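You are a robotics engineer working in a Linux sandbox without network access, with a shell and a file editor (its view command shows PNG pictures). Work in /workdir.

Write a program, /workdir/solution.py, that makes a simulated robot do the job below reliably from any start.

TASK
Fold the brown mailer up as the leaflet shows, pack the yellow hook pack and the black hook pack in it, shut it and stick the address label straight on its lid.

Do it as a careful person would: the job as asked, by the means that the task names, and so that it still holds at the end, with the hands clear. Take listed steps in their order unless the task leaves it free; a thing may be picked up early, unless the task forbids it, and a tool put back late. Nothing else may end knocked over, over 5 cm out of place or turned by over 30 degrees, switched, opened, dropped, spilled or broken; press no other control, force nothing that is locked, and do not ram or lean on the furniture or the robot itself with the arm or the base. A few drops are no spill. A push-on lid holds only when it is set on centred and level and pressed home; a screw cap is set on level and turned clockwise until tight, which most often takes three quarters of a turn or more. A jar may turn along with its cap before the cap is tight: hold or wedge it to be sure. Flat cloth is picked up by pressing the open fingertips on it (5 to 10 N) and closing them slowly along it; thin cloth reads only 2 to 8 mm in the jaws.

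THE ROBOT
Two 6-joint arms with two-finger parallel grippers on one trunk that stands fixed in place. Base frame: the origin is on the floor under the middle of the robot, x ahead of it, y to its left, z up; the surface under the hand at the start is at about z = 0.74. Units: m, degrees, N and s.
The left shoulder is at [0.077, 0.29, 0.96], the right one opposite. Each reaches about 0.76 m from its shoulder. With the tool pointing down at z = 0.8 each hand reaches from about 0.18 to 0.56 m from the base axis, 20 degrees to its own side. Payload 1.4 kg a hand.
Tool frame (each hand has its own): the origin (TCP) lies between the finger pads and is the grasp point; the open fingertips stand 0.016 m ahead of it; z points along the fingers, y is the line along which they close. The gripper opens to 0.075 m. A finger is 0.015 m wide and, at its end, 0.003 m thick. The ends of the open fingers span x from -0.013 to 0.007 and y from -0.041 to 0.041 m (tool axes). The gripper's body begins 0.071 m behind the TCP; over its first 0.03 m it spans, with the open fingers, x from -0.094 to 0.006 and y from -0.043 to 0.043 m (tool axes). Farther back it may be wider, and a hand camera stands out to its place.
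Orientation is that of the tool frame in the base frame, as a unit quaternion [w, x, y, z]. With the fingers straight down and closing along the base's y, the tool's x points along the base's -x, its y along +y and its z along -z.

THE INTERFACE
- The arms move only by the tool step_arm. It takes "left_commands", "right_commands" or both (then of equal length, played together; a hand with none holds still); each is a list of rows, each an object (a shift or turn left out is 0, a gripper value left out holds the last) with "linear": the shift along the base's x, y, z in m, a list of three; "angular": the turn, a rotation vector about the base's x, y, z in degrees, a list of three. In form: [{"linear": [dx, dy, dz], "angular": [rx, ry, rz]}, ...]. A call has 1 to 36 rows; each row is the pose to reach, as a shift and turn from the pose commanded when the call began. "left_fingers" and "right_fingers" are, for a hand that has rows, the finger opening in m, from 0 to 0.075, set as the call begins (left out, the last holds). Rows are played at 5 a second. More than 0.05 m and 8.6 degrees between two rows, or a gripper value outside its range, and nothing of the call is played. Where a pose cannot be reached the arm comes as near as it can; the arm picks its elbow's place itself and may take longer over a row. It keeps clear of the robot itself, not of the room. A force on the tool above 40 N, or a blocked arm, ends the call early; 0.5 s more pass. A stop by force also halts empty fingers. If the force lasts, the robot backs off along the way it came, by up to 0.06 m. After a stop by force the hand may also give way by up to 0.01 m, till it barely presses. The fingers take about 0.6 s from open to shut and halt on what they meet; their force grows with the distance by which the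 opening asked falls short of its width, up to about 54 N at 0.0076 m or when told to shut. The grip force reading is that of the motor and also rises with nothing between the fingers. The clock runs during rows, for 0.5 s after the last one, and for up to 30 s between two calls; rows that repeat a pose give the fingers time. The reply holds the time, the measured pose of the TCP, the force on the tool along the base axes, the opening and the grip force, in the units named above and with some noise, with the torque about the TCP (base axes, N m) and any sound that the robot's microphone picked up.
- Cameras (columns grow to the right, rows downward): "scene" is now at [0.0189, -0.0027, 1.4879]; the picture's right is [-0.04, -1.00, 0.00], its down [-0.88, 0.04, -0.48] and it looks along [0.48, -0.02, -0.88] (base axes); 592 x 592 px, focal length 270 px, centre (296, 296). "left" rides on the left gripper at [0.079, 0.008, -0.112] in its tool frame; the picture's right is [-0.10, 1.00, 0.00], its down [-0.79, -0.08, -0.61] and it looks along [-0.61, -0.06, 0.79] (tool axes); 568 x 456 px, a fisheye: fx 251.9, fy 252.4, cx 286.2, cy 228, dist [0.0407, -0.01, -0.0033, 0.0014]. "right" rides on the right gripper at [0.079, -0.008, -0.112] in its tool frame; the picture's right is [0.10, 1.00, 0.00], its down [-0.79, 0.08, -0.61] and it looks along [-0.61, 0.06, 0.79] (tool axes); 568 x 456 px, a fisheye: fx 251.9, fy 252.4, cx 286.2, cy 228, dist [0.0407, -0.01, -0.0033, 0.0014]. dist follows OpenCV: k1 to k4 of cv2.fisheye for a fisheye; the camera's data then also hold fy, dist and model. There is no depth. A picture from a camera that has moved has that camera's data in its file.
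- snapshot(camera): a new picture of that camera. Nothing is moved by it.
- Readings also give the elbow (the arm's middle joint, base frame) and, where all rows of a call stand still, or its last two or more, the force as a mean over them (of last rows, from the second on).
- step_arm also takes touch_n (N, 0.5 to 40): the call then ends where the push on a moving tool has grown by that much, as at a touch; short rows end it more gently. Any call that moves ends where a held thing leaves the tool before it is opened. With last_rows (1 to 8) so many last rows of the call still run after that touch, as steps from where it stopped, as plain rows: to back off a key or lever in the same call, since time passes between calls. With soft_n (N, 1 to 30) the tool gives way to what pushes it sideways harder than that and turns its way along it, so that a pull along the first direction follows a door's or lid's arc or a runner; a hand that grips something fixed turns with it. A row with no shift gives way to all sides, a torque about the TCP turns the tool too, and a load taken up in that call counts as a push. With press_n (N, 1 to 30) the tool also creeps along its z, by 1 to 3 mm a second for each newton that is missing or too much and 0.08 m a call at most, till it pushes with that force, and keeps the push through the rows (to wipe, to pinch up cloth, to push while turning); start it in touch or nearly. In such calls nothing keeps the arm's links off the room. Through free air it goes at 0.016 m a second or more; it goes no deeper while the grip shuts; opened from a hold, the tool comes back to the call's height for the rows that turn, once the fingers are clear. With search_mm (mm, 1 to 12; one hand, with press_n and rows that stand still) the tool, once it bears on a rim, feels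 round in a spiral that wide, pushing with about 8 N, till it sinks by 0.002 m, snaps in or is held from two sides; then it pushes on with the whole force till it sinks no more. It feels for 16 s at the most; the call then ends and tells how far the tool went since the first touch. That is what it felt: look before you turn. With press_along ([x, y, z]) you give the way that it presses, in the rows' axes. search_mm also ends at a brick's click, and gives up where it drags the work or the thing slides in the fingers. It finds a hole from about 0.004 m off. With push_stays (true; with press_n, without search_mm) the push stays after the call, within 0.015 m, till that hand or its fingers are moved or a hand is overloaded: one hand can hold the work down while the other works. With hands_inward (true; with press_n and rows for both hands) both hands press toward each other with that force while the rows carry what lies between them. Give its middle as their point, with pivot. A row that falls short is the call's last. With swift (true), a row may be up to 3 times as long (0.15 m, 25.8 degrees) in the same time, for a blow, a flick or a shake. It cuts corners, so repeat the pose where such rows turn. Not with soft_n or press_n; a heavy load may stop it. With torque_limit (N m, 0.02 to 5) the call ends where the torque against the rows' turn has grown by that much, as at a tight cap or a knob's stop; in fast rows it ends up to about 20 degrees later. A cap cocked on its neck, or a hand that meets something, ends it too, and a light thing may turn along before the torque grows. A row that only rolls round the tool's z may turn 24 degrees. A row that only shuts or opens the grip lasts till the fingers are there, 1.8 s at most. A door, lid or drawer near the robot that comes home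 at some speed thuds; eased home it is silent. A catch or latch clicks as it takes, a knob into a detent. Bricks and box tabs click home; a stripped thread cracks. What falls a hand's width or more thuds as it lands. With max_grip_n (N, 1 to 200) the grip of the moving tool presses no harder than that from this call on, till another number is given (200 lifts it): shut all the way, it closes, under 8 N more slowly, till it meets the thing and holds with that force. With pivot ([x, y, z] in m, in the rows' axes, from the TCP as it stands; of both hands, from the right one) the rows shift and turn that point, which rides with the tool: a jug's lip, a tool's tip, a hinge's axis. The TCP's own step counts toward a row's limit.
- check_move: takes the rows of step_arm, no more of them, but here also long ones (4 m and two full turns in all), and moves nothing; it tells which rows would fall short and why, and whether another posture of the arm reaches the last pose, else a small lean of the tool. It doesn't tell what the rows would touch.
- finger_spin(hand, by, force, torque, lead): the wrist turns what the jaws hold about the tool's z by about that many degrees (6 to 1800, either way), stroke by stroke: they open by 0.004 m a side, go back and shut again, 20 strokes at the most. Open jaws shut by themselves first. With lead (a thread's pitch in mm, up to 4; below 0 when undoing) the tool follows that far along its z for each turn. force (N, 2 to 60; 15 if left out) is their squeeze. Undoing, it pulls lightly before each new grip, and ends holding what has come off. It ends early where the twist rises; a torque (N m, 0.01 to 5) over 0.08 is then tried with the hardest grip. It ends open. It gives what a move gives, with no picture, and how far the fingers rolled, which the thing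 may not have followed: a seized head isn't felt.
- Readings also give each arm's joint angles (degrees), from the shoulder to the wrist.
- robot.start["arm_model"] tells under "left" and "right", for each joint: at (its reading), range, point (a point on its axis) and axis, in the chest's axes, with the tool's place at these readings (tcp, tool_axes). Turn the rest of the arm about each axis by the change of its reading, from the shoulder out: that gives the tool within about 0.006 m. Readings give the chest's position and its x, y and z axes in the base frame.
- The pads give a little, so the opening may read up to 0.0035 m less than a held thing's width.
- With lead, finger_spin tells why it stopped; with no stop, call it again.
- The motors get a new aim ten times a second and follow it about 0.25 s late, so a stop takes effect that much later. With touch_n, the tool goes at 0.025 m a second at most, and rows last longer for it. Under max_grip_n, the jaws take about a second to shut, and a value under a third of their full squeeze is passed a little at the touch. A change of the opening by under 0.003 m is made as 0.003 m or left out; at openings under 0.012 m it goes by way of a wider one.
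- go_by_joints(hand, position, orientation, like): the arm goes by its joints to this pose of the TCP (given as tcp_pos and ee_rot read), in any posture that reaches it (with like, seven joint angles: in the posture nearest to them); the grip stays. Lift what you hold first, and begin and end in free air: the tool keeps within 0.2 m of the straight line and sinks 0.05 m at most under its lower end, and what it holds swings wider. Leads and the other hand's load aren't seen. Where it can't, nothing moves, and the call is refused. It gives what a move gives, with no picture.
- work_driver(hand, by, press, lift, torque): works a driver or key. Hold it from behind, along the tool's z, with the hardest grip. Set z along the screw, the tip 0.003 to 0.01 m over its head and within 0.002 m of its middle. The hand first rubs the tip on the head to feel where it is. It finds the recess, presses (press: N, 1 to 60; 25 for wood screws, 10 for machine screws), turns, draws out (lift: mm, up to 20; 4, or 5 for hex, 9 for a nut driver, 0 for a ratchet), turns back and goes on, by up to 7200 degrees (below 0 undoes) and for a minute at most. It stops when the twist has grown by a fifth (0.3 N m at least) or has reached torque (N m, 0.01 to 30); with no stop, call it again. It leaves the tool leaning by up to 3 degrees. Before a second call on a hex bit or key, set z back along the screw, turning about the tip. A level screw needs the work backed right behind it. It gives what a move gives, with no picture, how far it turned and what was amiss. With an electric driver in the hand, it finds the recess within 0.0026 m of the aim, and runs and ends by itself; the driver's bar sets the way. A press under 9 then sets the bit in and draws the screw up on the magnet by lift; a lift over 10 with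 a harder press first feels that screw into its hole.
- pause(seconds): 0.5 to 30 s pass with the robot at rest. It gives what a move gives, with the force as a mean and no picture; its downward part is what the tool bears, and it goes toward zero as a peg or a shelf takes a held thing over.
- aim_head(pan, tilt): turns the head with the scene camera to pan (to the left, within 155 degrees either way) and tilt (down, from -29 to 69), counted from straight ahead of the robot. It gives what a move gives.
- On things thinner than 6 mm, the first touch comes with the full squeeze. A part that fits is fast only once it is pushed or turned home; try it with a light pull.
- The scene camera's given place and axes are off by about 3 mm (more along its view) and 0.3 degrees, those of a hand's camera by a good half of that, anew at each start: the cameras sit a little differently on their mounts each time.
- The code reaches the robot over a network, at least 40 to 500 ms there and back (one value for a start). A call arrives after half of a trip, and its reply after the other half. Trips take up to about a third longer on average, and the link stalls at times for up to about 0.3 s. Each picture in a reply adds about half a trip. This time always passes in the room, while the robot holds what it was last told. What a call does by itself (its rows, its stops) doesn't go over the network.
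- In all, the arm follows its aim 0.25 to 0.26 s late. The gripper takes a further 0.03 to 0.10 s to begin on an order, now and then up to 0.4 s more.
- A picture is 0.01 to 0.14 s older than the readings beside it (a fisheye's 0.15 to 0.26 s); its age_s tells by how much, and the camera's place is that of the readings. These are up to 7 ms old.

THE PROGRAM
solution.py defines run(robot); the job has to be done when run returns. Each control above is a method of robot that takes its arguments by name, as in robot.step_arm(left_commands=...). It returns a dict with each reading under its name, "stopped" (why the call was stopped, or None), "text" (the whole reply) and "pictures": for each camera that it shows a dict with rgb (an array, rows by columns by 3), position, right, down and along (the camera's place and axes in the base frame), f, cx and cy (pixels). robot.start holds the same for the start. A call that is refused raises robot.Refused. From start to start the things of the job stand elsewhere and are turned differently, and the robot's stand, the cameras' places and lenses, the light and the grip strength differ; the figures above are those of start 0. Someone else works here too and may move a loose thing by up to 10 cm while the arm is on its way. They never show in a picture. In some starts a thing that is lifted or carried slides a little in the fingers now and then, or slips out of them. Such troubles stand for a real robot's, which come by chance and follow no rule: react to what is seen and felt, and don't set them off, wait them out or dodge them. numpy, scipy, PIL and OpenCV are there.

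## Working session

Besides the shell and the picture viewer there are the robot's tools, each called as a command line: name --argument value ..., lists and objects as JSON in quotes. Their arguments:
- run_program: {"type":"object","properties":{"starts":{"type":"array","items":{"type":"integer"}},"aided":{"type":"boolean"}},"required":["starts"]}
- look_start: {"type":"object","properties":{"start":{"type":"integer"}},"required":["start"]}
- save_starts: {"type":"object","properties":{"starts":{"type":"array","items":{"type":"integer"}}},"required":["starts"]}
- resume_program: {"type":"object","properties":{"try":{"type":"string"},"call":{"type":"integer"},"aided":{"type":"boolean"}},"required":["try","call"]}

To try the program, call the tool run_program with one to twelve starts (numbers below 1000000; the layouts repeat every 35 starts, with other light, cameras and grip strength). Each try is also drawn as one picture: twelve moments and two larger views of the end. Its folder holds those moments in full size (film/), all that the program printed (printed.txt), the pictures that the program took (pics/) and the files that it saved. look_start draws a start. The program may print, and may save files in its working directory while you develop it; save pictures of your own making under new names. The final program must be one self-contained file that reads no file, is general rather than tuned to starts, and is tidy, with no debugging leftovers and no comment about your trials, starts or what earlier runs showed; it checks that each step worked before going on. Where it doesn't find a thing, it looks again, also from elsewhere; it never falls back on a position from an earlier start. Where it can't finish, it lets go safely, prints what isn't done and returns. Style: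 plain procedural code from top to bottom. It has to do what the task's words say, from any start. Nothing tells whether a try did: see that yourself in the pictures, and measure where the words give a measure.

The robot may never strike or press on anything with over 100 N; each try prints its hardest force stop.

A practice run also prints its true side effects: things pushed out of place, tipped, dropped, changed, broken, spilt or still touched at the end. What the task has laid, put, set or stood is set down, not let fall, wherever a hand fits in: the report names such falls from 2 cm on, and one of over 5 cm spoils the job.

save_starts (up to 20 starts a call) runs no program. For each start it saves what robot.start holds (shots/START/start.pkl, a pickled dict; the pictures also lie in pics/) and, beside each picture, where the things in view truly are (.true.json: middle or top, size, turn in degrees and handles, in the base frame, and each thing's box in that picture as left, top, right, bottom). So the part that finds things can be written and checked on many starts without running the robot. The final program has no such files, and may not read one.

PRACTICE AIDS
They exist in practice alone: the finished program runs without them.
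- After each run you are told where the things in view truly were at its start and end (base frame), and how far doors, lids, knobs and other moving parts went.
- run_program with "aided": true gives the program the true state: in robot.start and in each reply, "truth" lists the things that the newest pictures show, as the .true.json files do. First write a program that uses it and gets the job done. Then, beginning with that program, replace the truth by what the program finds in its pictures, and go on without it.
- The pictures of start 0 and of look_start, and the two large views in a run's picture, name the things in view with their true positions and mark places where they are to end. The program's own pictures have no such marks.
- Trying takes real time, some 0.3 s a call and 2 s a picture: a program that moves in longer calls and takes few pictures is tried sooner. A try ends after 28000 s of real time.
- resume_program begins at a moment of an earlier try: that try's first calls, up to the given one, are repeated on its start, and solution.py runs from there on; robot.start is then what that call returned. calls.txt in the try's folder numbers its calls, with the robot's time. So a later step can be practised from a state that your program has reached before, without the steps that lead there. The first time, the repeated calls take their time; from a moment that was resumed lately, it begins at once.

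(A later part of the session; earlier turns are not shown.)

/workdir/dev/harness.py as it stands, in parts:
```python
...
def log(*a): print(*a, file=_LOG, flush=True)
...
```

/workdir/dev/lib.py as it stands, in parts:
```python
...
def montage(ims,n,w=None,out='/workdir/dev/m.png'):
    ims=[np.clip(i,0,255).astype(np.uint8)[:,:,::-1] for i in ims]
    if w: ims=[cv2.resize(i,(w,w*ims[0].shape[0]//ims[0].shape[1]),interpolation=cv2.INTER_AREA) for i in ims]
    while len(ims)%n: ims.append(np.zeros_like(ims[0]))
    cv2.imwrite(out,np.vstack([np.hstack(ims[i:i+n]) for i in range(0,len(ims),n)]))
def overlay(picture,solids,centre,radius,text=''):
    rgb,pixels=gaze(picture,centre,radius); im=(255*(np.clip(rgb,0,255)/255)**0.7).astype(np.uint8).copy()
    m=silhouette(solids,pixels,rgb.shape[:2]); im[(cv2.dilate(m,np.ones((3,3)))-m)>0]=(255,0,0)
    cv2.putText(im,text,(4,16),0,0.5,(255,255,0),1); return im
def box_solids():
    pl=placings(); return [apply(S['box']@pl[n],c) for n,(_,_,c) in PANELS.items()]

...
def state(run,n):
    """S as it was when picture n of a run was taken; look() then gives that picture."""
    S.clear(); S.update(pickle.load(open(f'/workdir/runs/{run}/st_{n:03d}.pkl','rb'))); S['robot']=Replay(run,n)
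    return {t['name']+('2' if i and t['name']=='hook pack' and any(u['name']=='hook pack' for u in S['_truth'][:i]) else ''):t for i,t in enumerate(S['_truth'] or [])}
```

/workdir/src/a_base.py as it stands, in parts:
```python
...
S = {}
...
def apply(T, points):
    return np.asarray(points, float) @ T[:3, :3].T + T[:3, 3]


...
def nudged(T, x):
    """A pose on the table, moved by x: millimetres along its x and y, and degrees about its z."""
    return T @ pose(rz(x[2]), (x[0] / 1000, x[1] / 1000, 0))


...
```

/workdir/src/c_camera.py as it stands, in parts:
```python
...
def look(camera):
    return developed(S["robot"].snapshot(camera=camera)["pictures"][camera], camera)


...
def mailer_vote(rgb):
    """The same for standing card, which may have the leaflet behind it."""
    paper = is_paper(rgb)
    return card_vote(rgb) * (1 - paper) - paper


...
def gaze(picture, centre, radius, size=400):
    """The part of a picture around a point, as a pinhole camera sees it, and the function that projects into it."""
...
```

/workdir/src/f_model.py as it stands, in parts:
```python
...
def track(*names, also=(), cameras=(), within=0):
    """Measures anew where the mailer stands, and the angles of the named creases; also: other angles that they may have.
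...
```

```bash
cd /workdir; awk '/^===== put_in_pack_black/{c++} /^===== shut_lid/{d++} c>=1 && d<=1' runs/106_start12/log.txt | grep -B1 "^   track\|^=====" | grep -v "^--" | grep "track\|=====" | cut -c1-110 | paste -sd' ' | sed 's/track>track PIC scene *//g' | fold -w 220 | head -14; echo; awk '/^===== fold_flap/{c++} /^===== shut_lid/{d++} c>=1 && d<=1' runs/106_start4/log.txt | grep "track\|=====\|shut_lid" | cut -c1-125 | head -48; cat > dev/t_ov.py <<'EOF'
# overlays: run:pic[:du] with the estimate after track (du shifts it forward, mm)
exec(open('/workdir/dev/lib.py').read())
ims=[]
for a in sys.argv[1:]:
    r,n,names,*du=a.split(':'); state(r,int(n)); p=look('scene')
    if names!='-': track(*[x for x in names.split(',') if x])
    if du: S['box']=nudged(S['box'],(float(du[0]),0,0))
    c=apply(S['box'],(.03,0,.08)); ims.append(overlay(p,box_solids(),c,.2,a))
rgb,pix=gaze(p,c,.2); ims.append(np.dstack([(mailer_vote(rgb)+1)*127]*3))
montage(ims,3,400)
EOF
python3 dev/t_ov.py 106_start12:367:lid,flap 106_start12:367:lid,flap:-15
```

```text
===== put_in_pack_black t=579 Lid=1 T=1 lfe=90 lt=87 lw=12 257 track 0.95 box-13,+4,+0 lid 4/1 at [443.2 119.5] 5 292 track 0.95 box-13,+4,-0 lid 3/1 at [445.6 117.6] 5 ===== fold_wing_left t=649 Lid=1 T=1 lfe=90 lt=87 l
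w=12 295 track 0.95 box-14,+3,-0 lid 3/-999 at [445.8 117.7] 5 302 track 0.95 box-13,+2,+0 t2 lid 5/1 at [428.9  12.1] -0 ===== fold_wing_right t=704 F=89 B=89 Lid=-1 rfe=90 rbe=90 lo=90 lt=87 ro=90 rt=92 ri=87 lw=96 rw=
1 320 track 0.95 box-14,+3,+1 lid -1/-999 at [428.9  10.2] -1 327 track 0.95 box-13,+2,-1 t1 lid 1/-1 at [428.1   8.6] -0 ===== fold_flap t=756 F=89 B=89 Lid=-1 lfe=90 lo=90 lt=87 li=92 ro=90 rt=92 lw=96 rw=96 345 track 
0.93 box-14,+3,-0 lid -1/-999 at [427.1   9.6] -1 352 track 0.94 box-13,+2,-1 t1 lid 1/-1 at [429.1   9.8] 1 364 track 0.94 box-15,+3,+0 lid 0/-999 flap 55/-999 at [429.7  10.4] -0 ===== shut_lid t=797 lfe=90 rbe=90 lo=9
0 lt=87 li=92 ro=90 rt=92 ri=88 lw=96 rw=96 367 track 0.93 box-15,+3,+0 lid -0/-3 flap 68/-999 at [425.5   9.2] -1 413 track>track PIC right    track 0.86 box-11,+2,-1 lid 56/53 flap 35/41 at [445.    6.3] -5 425 track 0
.96 box-11,+2,-0 lid 61/-999 at [444.9   6.3] -6 428 track 0.82 box-13,+2,-1 lid 61/53 flap 35/41 at [441.4   6.4] -5 476 track>track PIC right    track 0.85 box-12,-2,-0 lid 54/53 flap 48/47 at [465.5   4.2] -17 488 tra
ck 0.96 box-11,-2,+1 lid 58/-999 at [465.3   4.1] -18 491 track 0.85 box-13,-1,-1 lid 54/53 flap 49/47 at [460.5   5. ] -16 538 track>track PIC right    track 0.83 box-11,-2,-0 lid 55/54 flap 46/47 at [469.    2.7] -23 =
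==== end t=1036 cpu=56 Lid=54 T=47 lfe=90 lo=90 lt=87 li=92 ro=90 rt=92 ri=88 lw=96 rw=96

===== fold_flap t=844 F=89 B=89 T=1 lfe=90 rfe=90 lo=90 ro=90 rt=88 ri=91 rw=96
380 track>track PIC scene
   track 0.94 box+4,-3,+1 lid -1/-999 at [404.5  79.7] 1
387 track>track PIC scene
   track 0.94 box+5,-3,-0 t1 lid 0/-0 at [404.3  78.8] 1
399 track>track PIC scene
   track 0.95 box+4,-3,-0 lid -0/-999 flap 61/-999 at [405.5  79.9] 1
===== shut_lid t=885 lfe=90 rfe=90 rbe=90 lo=90 lt=91 li=89 ro=90 rt=88 ri=91 lw=97 rw=96
401 shut_lid R(59,10,54)d(1,-2,-4)F(5,0,-3)w0.0 |  box-2,-3,-0
402 track>track PIC scene
   track 0.93 box+4,-2,+1 lid -1/-2 flap 73/-999 at [399.9  79. ] -0
405 shut_lid>tuck_flap L(51,10,185)d(5,-2,5)F(3,0,2)w54.1 | Lid=6 box+4,-2,+1
406 shut_lid>tuck_flap L(48,11,182)d(5,-1,5)F(5,-0,2)w54.1 |  box+4,-2,+1
407 shut_lid>tuck_flap L(16,11,168)d(7,-2,9)F(4,-0,2)w54.1 | Lid=19 T=57 box-1,-3,+2
408 shut_lid>tuck_flap L(14,12,165)d(7,-3,10)F(4,-1,2)w54.1 |  box-1,-3,+2
409 shut_lid>tuck_flap L(-6,12,150)d(4,-4,8)F(4,-1,2)w54.1 | Lid=34 box-1,-3,+2
410 shut_lid>tuck_flap L(-12,13,140)d(1,-5,9)F(4,-1,3)w54.1 | Lid=41 box-1,-3,+2
411 shut_lid>tuck_flap L(-9,14,139)d(-3,-4,6)F(-4,1,3)w54.1 |  box-1,-3,+2
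412 shut_lid>tuck_flap L(-6,14,141)d(-6,-5,4)F(-4,-0,2)w54.1 |  box-1,-3,+2
413 shut_lid>tuck_flap L(-6,14,132)d(-7,-3,4)F(-1,-1,5)w48.3 | Lid=46 T=63 box+5,-2,+1
414 shut_lid>tuck_flap L(-4,14,133)d(-11,-3,2)F(-3,-1,2)w48.6 |  box+5,-2,+1
415 shut_lid>tuck_flap L(-1,13,135)d(-13,-2,2)F(-6,1,2)w48.6 |  box+5,-2,+1
416 shut_lid>tuck_flap L(-1,13,130)d(-17,-2,0)F(2,0,4)w42.6 | Lid=51 T=69 box+9,-1,+0
417 shut_lid>tuck_flap L(4,12,131)d(-22,-0,-3)F(-10,1,3)w42.9 | T=71 box+8,-1,+0
418 shut_lid>tuck_flap L(4,11,134)d(-23,1,-4)F(-4,2,3)w42.9 |  box+6,-1,+0
419 shut_lid>tuck_flap L(5,10,126)d(-25,1,-4)F(-6,0,4)w42.9 | Lid=54 T=74 box+8,-2,-1
420 shut_lid>tuck_flap L(5,9,127)d(-27,3,-8)F(-8,1,2)w42.9 |  box+7,-1,-2
421 shut_lid>tuck_flap L(5,8,130)d(-27,4,-9)F(-7,3,2)w42.9 |  box+7,-2,-2
422 shut_lid>tuck_flap L(3,7,123)d(-28,5,-7)F(1,-0,3)w42.9 | Lid=59 box+7,-2,-2
423 shut_lid>tuck_flap L(3,6,122)d(-29,6,-10)F(-8,3,3)w42.9 |  box+6,-2,-3
424 shut_lid>tuck_flap L(3,5,124)d(-30,7,-12)F(-7,2,3)w42.9 |  box+6,-2,-3
425 shut_lid>tuck_flap L(-0,4,117)d(-30,7,-13)F(2,1,2)w42.9 | Lid=65 box+6,-3,-3
426 shut_lid>tuck_flap L(-0,3,118)d(-30,8,-14)F(-5,1,1)w42.9 |  box+6,-3,-3
427 shut_lid>tuck_flap L(-0,2,119)d(-30,9,-14)F(-5,2,1)w42.9 |  box+6,-3,-3
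428 shut_lid>tuck_flap L(-4,1,113)d(-29,10,-14)F(1,-1,2)w42.9 | Lid=69 box+6,-3,-3
429 shut_lid>tuck_flap L(-4,1,114)d(-29,11,-15)F(-7,3,2)w42.9 |  box+6,-3,-3
430 shut_lid>tuck_flap L(-4,-0,114)d(-29,11,-16)F(-7,4,3)w42.9 |  box+6,-3,-3
431 shut_lid>tuck_flap L(-6,-1,110)d(-29,11,-19)F(-0,0,2)w42.9 | Lid=74 box+7,-4,-3
432 shut_lid>tuck_flap L(-6,-1,110)d(-30,12,-20)F(-6,3,0)w42.9 |  box+6,-4,-3
433 shut_lid>tuck_flap L(-6,-1,110)d(-30,12,-20)F(-4,2,2)w42.9 |  box+6,-4,-3
434 shut_lid>tuck_flap L(-8,-2,105)d(-29,12,-22)F(-0,-1,1)w42.9 | Lid=78 box+7,-4,-3
435 shut_lid>tuck_flap L(-8,-2,105)d(-30,12,-22)F(-5,1,1)w42.9 |  box+6,-4,-3
436 shut_lid>tuck_flap L(-8,-2,105)d(-30,12,-22)F(-3,1,0)w42.9 |  box+6,-4,-3
448 track>track PIC scene
   track 0.96 box+5,-1,+0 lid 47/-999 at [405.2  86. ] -9
450 shut_lid R(59,10,54)d(1,-4,-4)F(3,1,-3)w0.0 |  box+0,-2,-1
451 track>track PIC scene
   track 0.84 box+3,-2,-1 lid 47/47 flap 66/49 at [402.3  86.1] -9
```

View /workdir/dev/m.png

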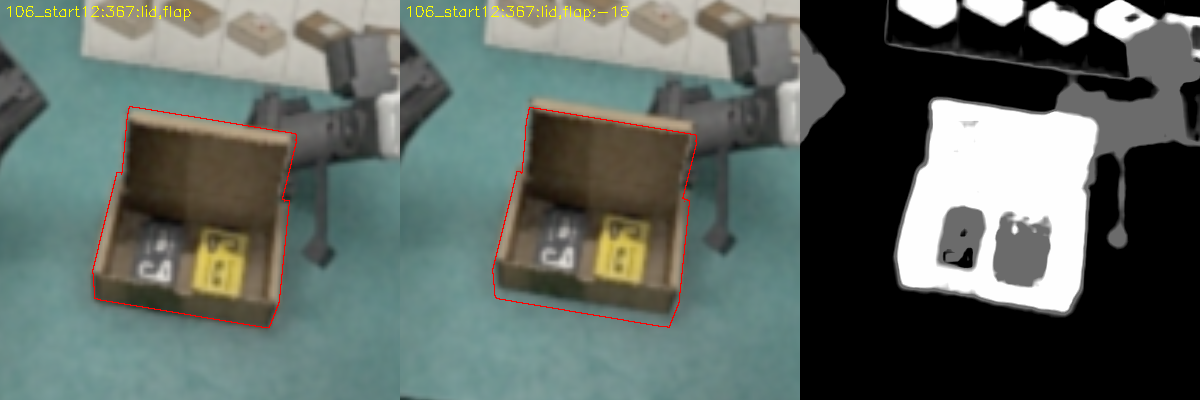

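```bash
cd /workdir; cat > dev/tuck.py <<'EOF'
import re,sys
for r in sys.argv[1:]:
    r,*k=r.split(':'); k=int(k[0]) if k else 1
    T=open(f'/workdir/runs/{r}/log.txt').read().split('===== shut_lid')
    if len(T)<=k: continue
    T=T[k].split('=====')[0]; lid=fl=None; out=[]; last=None
    tr=re.search(r'lid (\S+) flap (\S+) at \[\s*(\S+)\s+(\S+?)\s*\] (\S+)',T)
    for l in T.split('\n'):
        m=re.search(r'tuck_flap (\w)\((\S+?)\)d\((\S+?),(\S+?),(\S+?)\)F\S+w(\S+) \|(.*)',l)
        if m:
            a=re.search(r'Lid=(\S+)',m[7]); b=re.search(r' T=(\S+)',m[7]); lid=a[1] if a else lid; fl=b[1] if b else fl; h=m[1]
            if (lid,fl)!=last: out.append(f'{lid}/{fl}({m[3]},{m[5]})')
            last=lid,fl
    print(r[4:],h if out else '',tr and tr.groups(),' '.join(out))
EOF
python3 dev/tuck.py 106_start{11,5,20,15,8,23,26,6,4,12} 106_start6:2 103_start3 103_start19
```

```text
start11 L ('-1/-3', '58/-999', '426.9', '37.3', '4') 1/55(1,1) 10/59(3,4) 21/76(4,7) 29/86(1,7) 33/92(-3,2) 33/95(-3,-0) 31/95(-2,-2) 31/102(-1,2) 37/112(-1,1) 42/112(-2,4) 46/116(-6,-3) 49/116(-7,-2) 54/116(-8,-2) 58/116(-8,-3) 62/116(-8,-3) 66/116(-8,-4)
start5 L ('-2/-4', '51/-999', '379.1', '64.5', '6') -1/None(2,3) -1/53(3,3) 12/63(5,3) 23/74(8,4) 31/79(7,4) 35/86(5,4) 38/92(1,4) 38/95(-2,1) 38/106(-4,-0) 46/111(-7,-2) 48/115(-9,-3) 53/115(-7,-2) 53/123(-2,0) 57/123(4,5) 62/120(9,8)
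start20 L ('-1/-2', '56/-999', '416.2', '2.2', '2') 2/51(0,2) 12/59(5,6) 12/61(5,7) 14/61(6,7) 27/70(5,7) 34/76(2,8) 41/83(-4,4) 41/91(-10,1) 41/98(-15,-2) 43/109(-14,-1) 43/117(-13,-2) 47/124(-10,-1) 50/124(-1,2) 53/124(7,7) 58/124(9,10) 62/124(10,11)
start15 L ('-1/-2', '56/-999', '403.8', '76.', '-3') 3/51(0,-1) 11/58(3,3) 24/71(3,5) 33/79(-4,4) 37/84(-6,3) 42/90(-10,0) 42/94(-13,-3) 42/106(-14,-5) 49/112(-18,-5) 56/112(-20,-7) 56/110(-20,-9) 60/110(-20,-10) 64/110(-19,-13) 66/110(-19,-14) 70/110(-18,-14)
start8 L ('-1/-3', '67/-999', '389.6', '46.4', '-0') 3/54(4,3) 12/62(6,7) 12/65(6,8) 25/69(4,7) 33/77(0,7) 39/77(-4,3) 43/85(-6,3) 47/93(-11,-0) 47/96(-15,-3) 50/106(-18,-4) 57/106(-19,-7) 60/106(-18,-8) 64/106(-19,-10) 66/106(-17,-10) 70/106(-16,-10)
start23 R ('-2/-3', '58/-999', '394.1', '101.4', '-1') None/54(3,4) 0/54(4,4) 10/63(3,9) 10/68(3,11) 14/88(3,10) 17/96(8,15) 24/101(11,17) 32/109(9,15) 35/113(8,16) 39/116(8,19) 47/116(5,18) 54/116(-0,15) 58/116(-4,14) 62/116(-7,11) 67/116(-11,6)
start26 L ('-1/-2', '47/-999', '410.8', '69.9', '-3') None/54(-2,1) 11/65(4,2) 24/72(5,3) 32/80(2,3) 36/86(-2,1) 36/94(-7,-1) 36/100(-8,-4) 40/108(-10,-4) 43/118(-10,-3) 43/123(-4,1) 49/123(2,4) 54/123(5,5) 58/123(6,7) 62/121(7,7)
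start6 R ('2/-3', '55/-999', '415.', '33.3', '-1') -1/57(-1,2) 10/63(1,3) 22/74(2,4) 30/83(-0,3) 32/90(-2,6) 32/94(-4,2) 37/104(-9,0) 37/106(-11,-2) 37/119(-11,-3) 31/130(-3,-2) 35/130(8,4) 42/130(12,9) 47/130(14,12) 52/130(14,14) 57/130(13,13) 78/130(5,1) 81/97(5,3)
start4 L ('-1/-2', '73/-999', '399.9', '79.', '-0') 6/None(5,5) 19/57(7,9) 34/57(4,8) 41/57(1,9) 46/63(-7,4) 51/69(-17,0) 51/71(-22,-3) 54/74(-25,-4) 59/74(-28,-7) 65/74(-30,-13) 69/74(-29,-14) 74/74(-29,-19) 78/74(-29,-22) 53/74(-4,1) 57/74(-6,-0) 62/51(-9,0) 67/51(-14,-5) 61/49(-3,-1) 64/49(9,7) 67/49(9,4) 71/49(9,8) 78/49(8,7) 81/49(8,9) 85/49(8,10) 60/46(-5,-0) 63/46(-6,-0) 68/48(-8,-2) 72/48(-9,-3) 68/48(0,2) 71/48(4,2) 75/48(6,3) 81/48(9,10) 86/43(11,9)
start12 L ('-0/-3', '68/-999', '425.5', '9.2', '-1') 3/55(4,5) 19/61(8,8) 32/61(7,8) 41/61(1,8) 43/72(-9,5) 45/72(-13,1) 45/83(-18,2) 48/86(-22,-2) 50/89(-25,-2) 52/89(-27,-6) 56/89(-28,-7) 64/89(-30,-12) 68/89(-29,-17) 71/89(-29,-19) 76/85(-30,-21) 80/82(-28,-21) 57/48(-1,1) 64/55(-3,-1) 64/61(-6,-4) 66/68(-11,-5) 69/76(-16,-10) 69/89(-20,-17) 69/94(-23,-18) 78/63(-37,-23) 71/92(-14,-10) 75/89(-21,-17) 75/50(6,3) 56/50(8,3) 59/50(6,1) 59/56(3,0) 63/63(-0,-1) 63/66(-4,-1) 63/73(-8,-5) 63/76(-11,-7) 63/79(-13,-9) 65/90(-16,-15) 63/96(-21,-18) 63/98(-24,-17) 67/95(-29,-17) 71/95(-29,-18) 71/93(-30,-19) 75/89(-28,-19)
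start3 L ('-1/-3', '46/-999', '406.1', '64.2', '1') None/None(0,0) 11/60(5,2) 24/70(8,4) 32/78(4,4) 36/89(1,2) 36/98(-5,2) 36/104(-5,-1) 40/110(-9,-2) 40/112(-10,-3) 38/122(-8,-1) 38/128(-3,2) 40/128(3,4) 45/128(6,6) 50/128(11,11) 54/128(13,14) 60/126(12,13)
start19 L ('1/-0', '50/-999', '428.6', '60.2', '1') 3/None(0,-2) 11/57(6,3) 11/60(5,3) 27/66(5,3) 36/72(0,3) 41/78(-4,-2) 43/84(-7,-1) 43/87(-10,-4) 43/97(-13,-2) 46/99(-18,-4) 46/101(-19,-5) 50/106(-18,-4) 57/106(-20,-6) 62/106(-20,-10) 65/106(-19,-13) 67/106(-19,-13) 72/106(-18,-15)
```

```bash
cd /workdir; sed -n 1,32p src/f_model.py | cut -c1-170; cat dev/build.py | cut -c1-200; ls runs/106_start{4,12,6,10,27}/ck_*{shut_lid,side_right,yellow}* | tr '\n' ' '
```

```text
# ---------------------------------------------------------------- the mailer's panels

def make_panels():
    """For each panel: its parent, its crease (x out along the flat panel, z up) and its corners in the flat blank."""
    panels = {}

    def add(name, parent, origin, heading, outline):
        crease = pose(rz(heading), (origin[0] / 1000, origin[1] / 1000, CARD / 2))
        panels[name] = parent, crease, np.array([(x / 1000, y / 1000, z) for x, y in outline for z in (0, CARD)])

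    def both(half):
        return half + [(x, -y) for x, y in half[::-1]]

    add("floor", None, (0, 0), 0, both([(-56.5, 88), (56.5, 88)]))
    add("front", "floor", (-56.5, 0), 180, both([(-117.5, 85), (-56.5, 85)]))
    add("back", "floor", (56.5, 0), 0, both([(56.5, 85), (117.5, 85)]))
    add("lid", "back", (117.5, 0), 0, both([(117.5, 77), (227.5, 77)]))
    add("flap", "lid", (227.5, 0), 0, both([(227.5, 73), (267, 73), (278, 69), (282, 58)]))
    ear = [(60, 85), (60, 138), (101, 138), (116, 116), (116, 85)]
    for hand, s in SIDE.items():
        for name, parent, y, outline in (
                ("front ear", "front", 85, [(-x, y) for x, y in ear]), ("back ear", "back", 85, ear),
                ("wing", "lid", 77, [(119, 77), (119, 83), (130, 102), (145, 114), (168, 128), (201, 128), (219.5, 77)]),
                ("outer", "floor", 88.2, [(-57.5, 88.2), (-57.5, 149.3), (57.5, 149.3), (57.5, 88.2)]),
                ("top", hand + " outer", 149.3, [(-52.5, 149.3), (-52.5, 156.1), (52.5, 156.1), (52.5, 149.3)]),
                ("inner", hand + " top", 156.1, [(-52.5, 156.1), (-49.5, 216), (49.5, 216), (52.5, 156.1)])):
            add(f"{hand} {name}", parent, (0, s * y), s * 90, [(x, s * y) for x, y in outline])
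    return panels


import sys,glob,pickle,base64,zlib
# build.py [final] [ck=FILE] [until=STAGE] [tries=N] [x=dev/extra.py]
o=dict(a.split('=') if '=' in a else (a,1) for a in sys.argv[1:])
src=''.join(open(f).read() for f in sorted(glob.glob('/workdir/src/[a-y]_*.py')))
if 'final' not in o:
    st=''
    if 'ck' in o:
        f,=glob.glob(o['ck']); raw=open(f,'rb').read()
        if '/st_' in f: raw=pickle.dumps((int(f[-7:-4]),o['from'],pickle.loads(raw)))
        st=base64.b64encode(zlib.compress(raw)).decode(); print('resume at call',*pickle.loads(raw)[:2])
    src+=open('/workdir/dev/harness.py').read()+f"\n_STATE={st!r}\n_UNTIL={o.get('until')!r}\n_FROM={o.get('from')!r}\n_TRIES={int(o.get('tries',9))}\n"+(open(o['x']).read() if 'x' in o else '')
open('/workdir/solution.py','w').write(src); compile(src,'s','exec')
runs/106_start10/ck_164_fold_side_right.pkl runs/106_start12/ck_165_fold_side_right.pkl runs/106_start12/ck_224_put_in_pack_yellow.pkl runs/106_start12/ck_364_shut_lid.pkl runs/106_start27/ck_184_fold_side_right.pkl runs/106_start27/ck_273_put_in_pack_yellow.pkl runs/106_start4/ck_219_fold_side_right.pkl runs/106_start4/ck_261_put_in_pack_yellow.pkl runs/106_start4/ck_399_shut_lid.pkl runs/106_start6/ck_175_fold_side_right.pkl runs/106_start6/ck_223_put_in_pack_yellow.pkl runs/106_start6/ck_354_shut_lid.pkl ls: cannot access 'runs/106_start10/ck_*shut_lid*': No such file or directory
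ls: cannot access 'runs/106_start10/ck_*yellow*': No such file or directory
ls: cannot access 'runs/106_start27/ck_*shut_lid*': No such file or directory
```

```bash
cd /workdir && wc -l src/*.py && cat src/k_lid.py
```

```text
  179 src/a_base.py
  261 src/b_motion.py
  194 src/c_camera.py
   95 src/d_blank.py
  217 src/e_setup.py
  105 src/f_model.py
   92 src/g_things.py
  304 src/h_fold.py
  137 src/i_walls.py
  145 src/j_packs.py
  134 src/k_lid.py
   85 src/l_label.py
   73 src/m_job.py
 2021 total


# ---------------------------------------------------------------- the lid

def twist_wing(hand):
    """Pinches a wing of the standing lid and turns it forward; the lid leans back a little so that the wing clears the side."""
    name, lid = hand + " wing", S["angles"]["lid"]
    start = S["box"] @ placings()[name]
    grasp = lambda lean: inv(start) @ slanted(hand, on_arc(name, S["angles"][name], 0.018, -SIDE[hand] * 0.185), lean, 0, 90)
    at = lambda lean, back, angle: S["box"] @ placings({"lid": lid - back, name: angle})[name] @ grasp(lean)
    lean = easiest(hand, lambda lean: [backed(start @ grasp(lean), 0.05), at(lean, 10, 25), at(lean, 0, 95)], (42, 50, 35, 58, 28))
    pinch(hand, start @ grasp(lean), 0.05, 0.13, back=0.05)
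    work(hand, [at(lean, *way) for way in ((10, 25), (10, 50), (5, 75), (0, 95))], speed=0.08, rest=3)
    work(hand, [at(lean, 0, 72), at(lean, 0, 50)], speed=0.08)
    work(hand, [at(lean, 0, 50)], fingers={hand: 0.03}, rest=2)
    work(hand, [backed(at(lean, 0, 50), 0.06)])
    S["angles"][name] = 50


def crease_wing(hand):
    """Pushes a wing on round with the front finger and shuts the jaws on wing and lid.
    So sharp a fold springs back to about square."""
    name, along, width = hand + " wing", -SIDE[hand] * 0.18, 0.054
    front = lambda a: slanted(hand, on_arc(name, a, 0.036, along, np.interp(a, (60, 100), (0.0045, 0.0015))), 60, 0, 90, -width / 2)
    hop(hand, backed(front(20), 0.04), 0.13, width)
    work(hand, [front(20)] + [(front(a), spring(name, a) / 0.036 * tangent(name, a)) for a in range(45, 136, 15)], speed=0.07)
    shut = slanted(hand, on_arc(name, 180, 0.032, along, 0.0015), 60, 0, 90)
    work(hand, [shut], fingers={hand: 0}, rest=10)
    thickness = opening(hand)
    work(hand, [shut], fingers={hand: width}, rest=2)
    work(hand, [front(a) for a in (135, 115, 95, 80)] + [backed(front(80), 0.05)], speed=0.1)
    require(0.004 < thickness < 0.012, f"the {hand} wing was not folded")
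    S["angles"][name] = 96


def take_hold(hand, poses=()):
    """Holds the mailer by its front wall, at a place that suits these poses, the shutting of the lid and the laying of the label."""
    taking = lambda yaw: [] if S["label"] is None else [on_label("right", S["label"], 20, yaw)]
    yaw = easiest("right", taking, sorted(range(-40, 41, 5), key=abs))
    laying = [("right", (-54, -20, 84), yaw, 55, 90), ("right", (-54, -20, 84), min(yaw, -12), 55, 90), ("right", (-19, -20, 100), yaw, 65, 90)]
    step_aside(*HANDS)
    track("lid")
    hold_front_wall(hand, choose_place([*poses, *CLOSING_POSES, *laying], feet=FEET[:2], left=0.15)[0])
    track("lid")


def fold_wing(hand):
    take_hold(other(hand), 3 * WING_POSES if hand == "left" else mirrored(WING_POSES))
    if S["angles"][hand + " wing"] < 40:
        twist_wing(hand)
    crease_wing(hand)
    step_aside(hand)
    release(0.04)


def fold_flap():
    """Pinches the tuck flap and bends it forward, leaning the lid back to get further."""
    hand = "right"
    take_hold(other(hand))
    start = S["angles"]["lid"]

    def at(lean, flap, lid):
        point = apply(placings({"lid": lid, "flap": flap})["flap"], (0.2475, 0.02 * SIDE[hand], CARD / 2))
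        return slanted(hand, point, lean, flap + lid + S["angles"]["back"] - 90, 90)

    lean = easiest(hand, lambda lean: [backed(at(lean, 0, start), 0.05), at(lean, 100, -28)], (35, 42, 49, 56, 63))
    pinch(hand, at(lean, 0, start), 0.06, 0.22, back=0.05)
    work(hand, [at(lean, flap, -0.28 * flap) for flap in (20, 40, 60, 80, 100)], speed=0.08, rest=6)
    work(hand, [at(lean, 80, -12), at(lean, 58, 8), at(lean, 56, 0)], speed=0.08)
    work(hand, [at(lean, 56, 0)], fingers={hand: 0.04}, rest=2)
    work(hand, [backed(at(lean, 56, 0), 0.06)])
    S["angles"].update(flap=55, lid=0)
    release(0.04)
    step_aside(*HANDS)
    track("lid", "flap", also=[{"flap": 0}])
    require(S["angles"]["flap"] > 25, "the tuck flap did not stay bent")


def over_ridge(hand, lid, flap, lean):
    """The pose of open jaws whose front fingertip is on the flap and whose rear one is on the lid, or over it;
    their opening; and the force that holds both creases at these angles."""
    placed, width = placings({"lid": lid, "flap": flap}), np.interp(flap, (80, 100), (0.054, 0.042))
    point = apply(placed["flap"], (0.2625, 0.01 * SIDE[hand], -0.001))
    depth = apply(inv(crease_frame("lid", lid)), point)[2] + 0.0025
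    levers = [np.cross(point - apply(placed[name], PANELS[name][1][:3, 3]), (0, 1, 0))[[0, 2]] for name in ("lid", "flap")]
    u, z = np.linalg.solve(levers, [spring("lid", lid), spring("flap", flap)])
    pitch = max(0, lid - np.degrees(np.arccos(depth / width)))
    return slanted(hand, point, lean, pitch, 90, -width / 2), width, along_box((u * np.interp(lid, (35, 49), (0.9, 0.4)), 0, z))


def tuck_flap(hand, lean):
    """Pushes the flap in with the front finger and leads the lid down with the rear one, till the flap is behind the
    front wall. The mailer backs onto the other hand, whose give tells where it is. Gives the lead that the hand needed."""
    box, stop, lead = S["box"], tool(other(hand)), np.zeros(3)
    for way in ((0, 0), (15, 58), (26, 67), (31, 78), (33, 90), (35, 100), (38, 110), (43, 116), (49, 118), (54, 118), (58, 118), (62, 118), (66, 116)):
        way = np.maximum(way, (S["angles"]["lid"], S["angles"]["flap"]))
        for _ in range(3):
            T, width, force = over_ridge(hand, *way, lean)
            move({hand: [(shifted(T, lead), force)]}, speed=0.05, fingers={hand: width})
            S["box"] = shifted(box, along_box((max(0, (apply(tool(other(hand)), TIP) - apply(stop, TIP)) @ box[:3, 0]), 0, 0)))
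            off = apply(over_ridge(hand, *way, lean)[0], TIP) - apply(tool(hand), TIP)
            lead = np.clip(lead + 0.6 * off, -0.016, 0.016)
            if np.linalg.norm(off) < 0.0035:
                break
        require(np.linalg.norm(off) < 0.015, "the tuck flap jammed")
    return lead


def shut_lid():
    on_lid = lambda hand, lid, pitch, lean: slanted(hand, on_arc("lid", lid, 0.076, 0.01 * SIDE[hand], 0.0025), lean, pitch, 90, 0.021)
    above = lambda hand, lean, out=0: shifted(over_ridge(hand, S["angles"]["lid"], S["angles"]["flap"], lean)[0], along_box((0, SIDE[hand] * out, 0.035)))
    behind = lambda hand, u=0.02: shifted(behind_lid(hand, 90, 0.052, 0, -0.01), along_box((u, 0, 0)))
    hand, lean = max(((h, lean) for lean in (25, 35, 45) for h in HANDS), key=lambda way: min(
        8, *(ease(way[0], T) for T in (above(*way), above(*way, 0.11), on_lid(way[0], 90, -8, way[1]))),
        *(ease(other(way[0]), backed(behind(other(way[0])), back)) for back in (0, 0.13))))
    holder = other(hand)
    clear = behind(holder)
    go(holder, backed(clear, 0.13), 0)
    move({holder: [clear, behind(holder, -0.004)]}, speed=0.08, rest=2)
    track("lid", "flap", also=[{"lid": 43, "flap": 70}])
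    go(hand, above(hand, lean, 0.11), 0.054)
    go(hand, above(hand, lean))
    lead = tuck_flap(hand, lean)
    move({hand: [(shifted(on_lid(hand, a, pitch, lean), share * lead), along_box((2.5 * share, 0, -1.5)))
                 for a, pitch, share in ((69, 36, 1), (73, 28, 0.6), (78, 12, 0), (84, 0, 0), (88, -8, 0))]}, speed=0.05)
    home = on_lid(hand, 90, -8, lean)
    move({hand: [(home, (0, 0, -7))], holder: clear}, speed=0.05, rest=3)
    move({hand: [home, raised(home, 0.008)]}, speed=0.08)
    grip({hand: 0.075})
    move({hand: raised(home, 0.09), holder: backed(clear, 0.08)}, speed=0.08)
    S["angles"].update(lid=90, flap=90)
    step_aside(*HANDS)
    track("lid", "flap", also=[{"lid": 50, "flap": 50}], cameras=HANDS)
    require(S["angles"]["lid"] > 76, "the lid did not stay shut")
```

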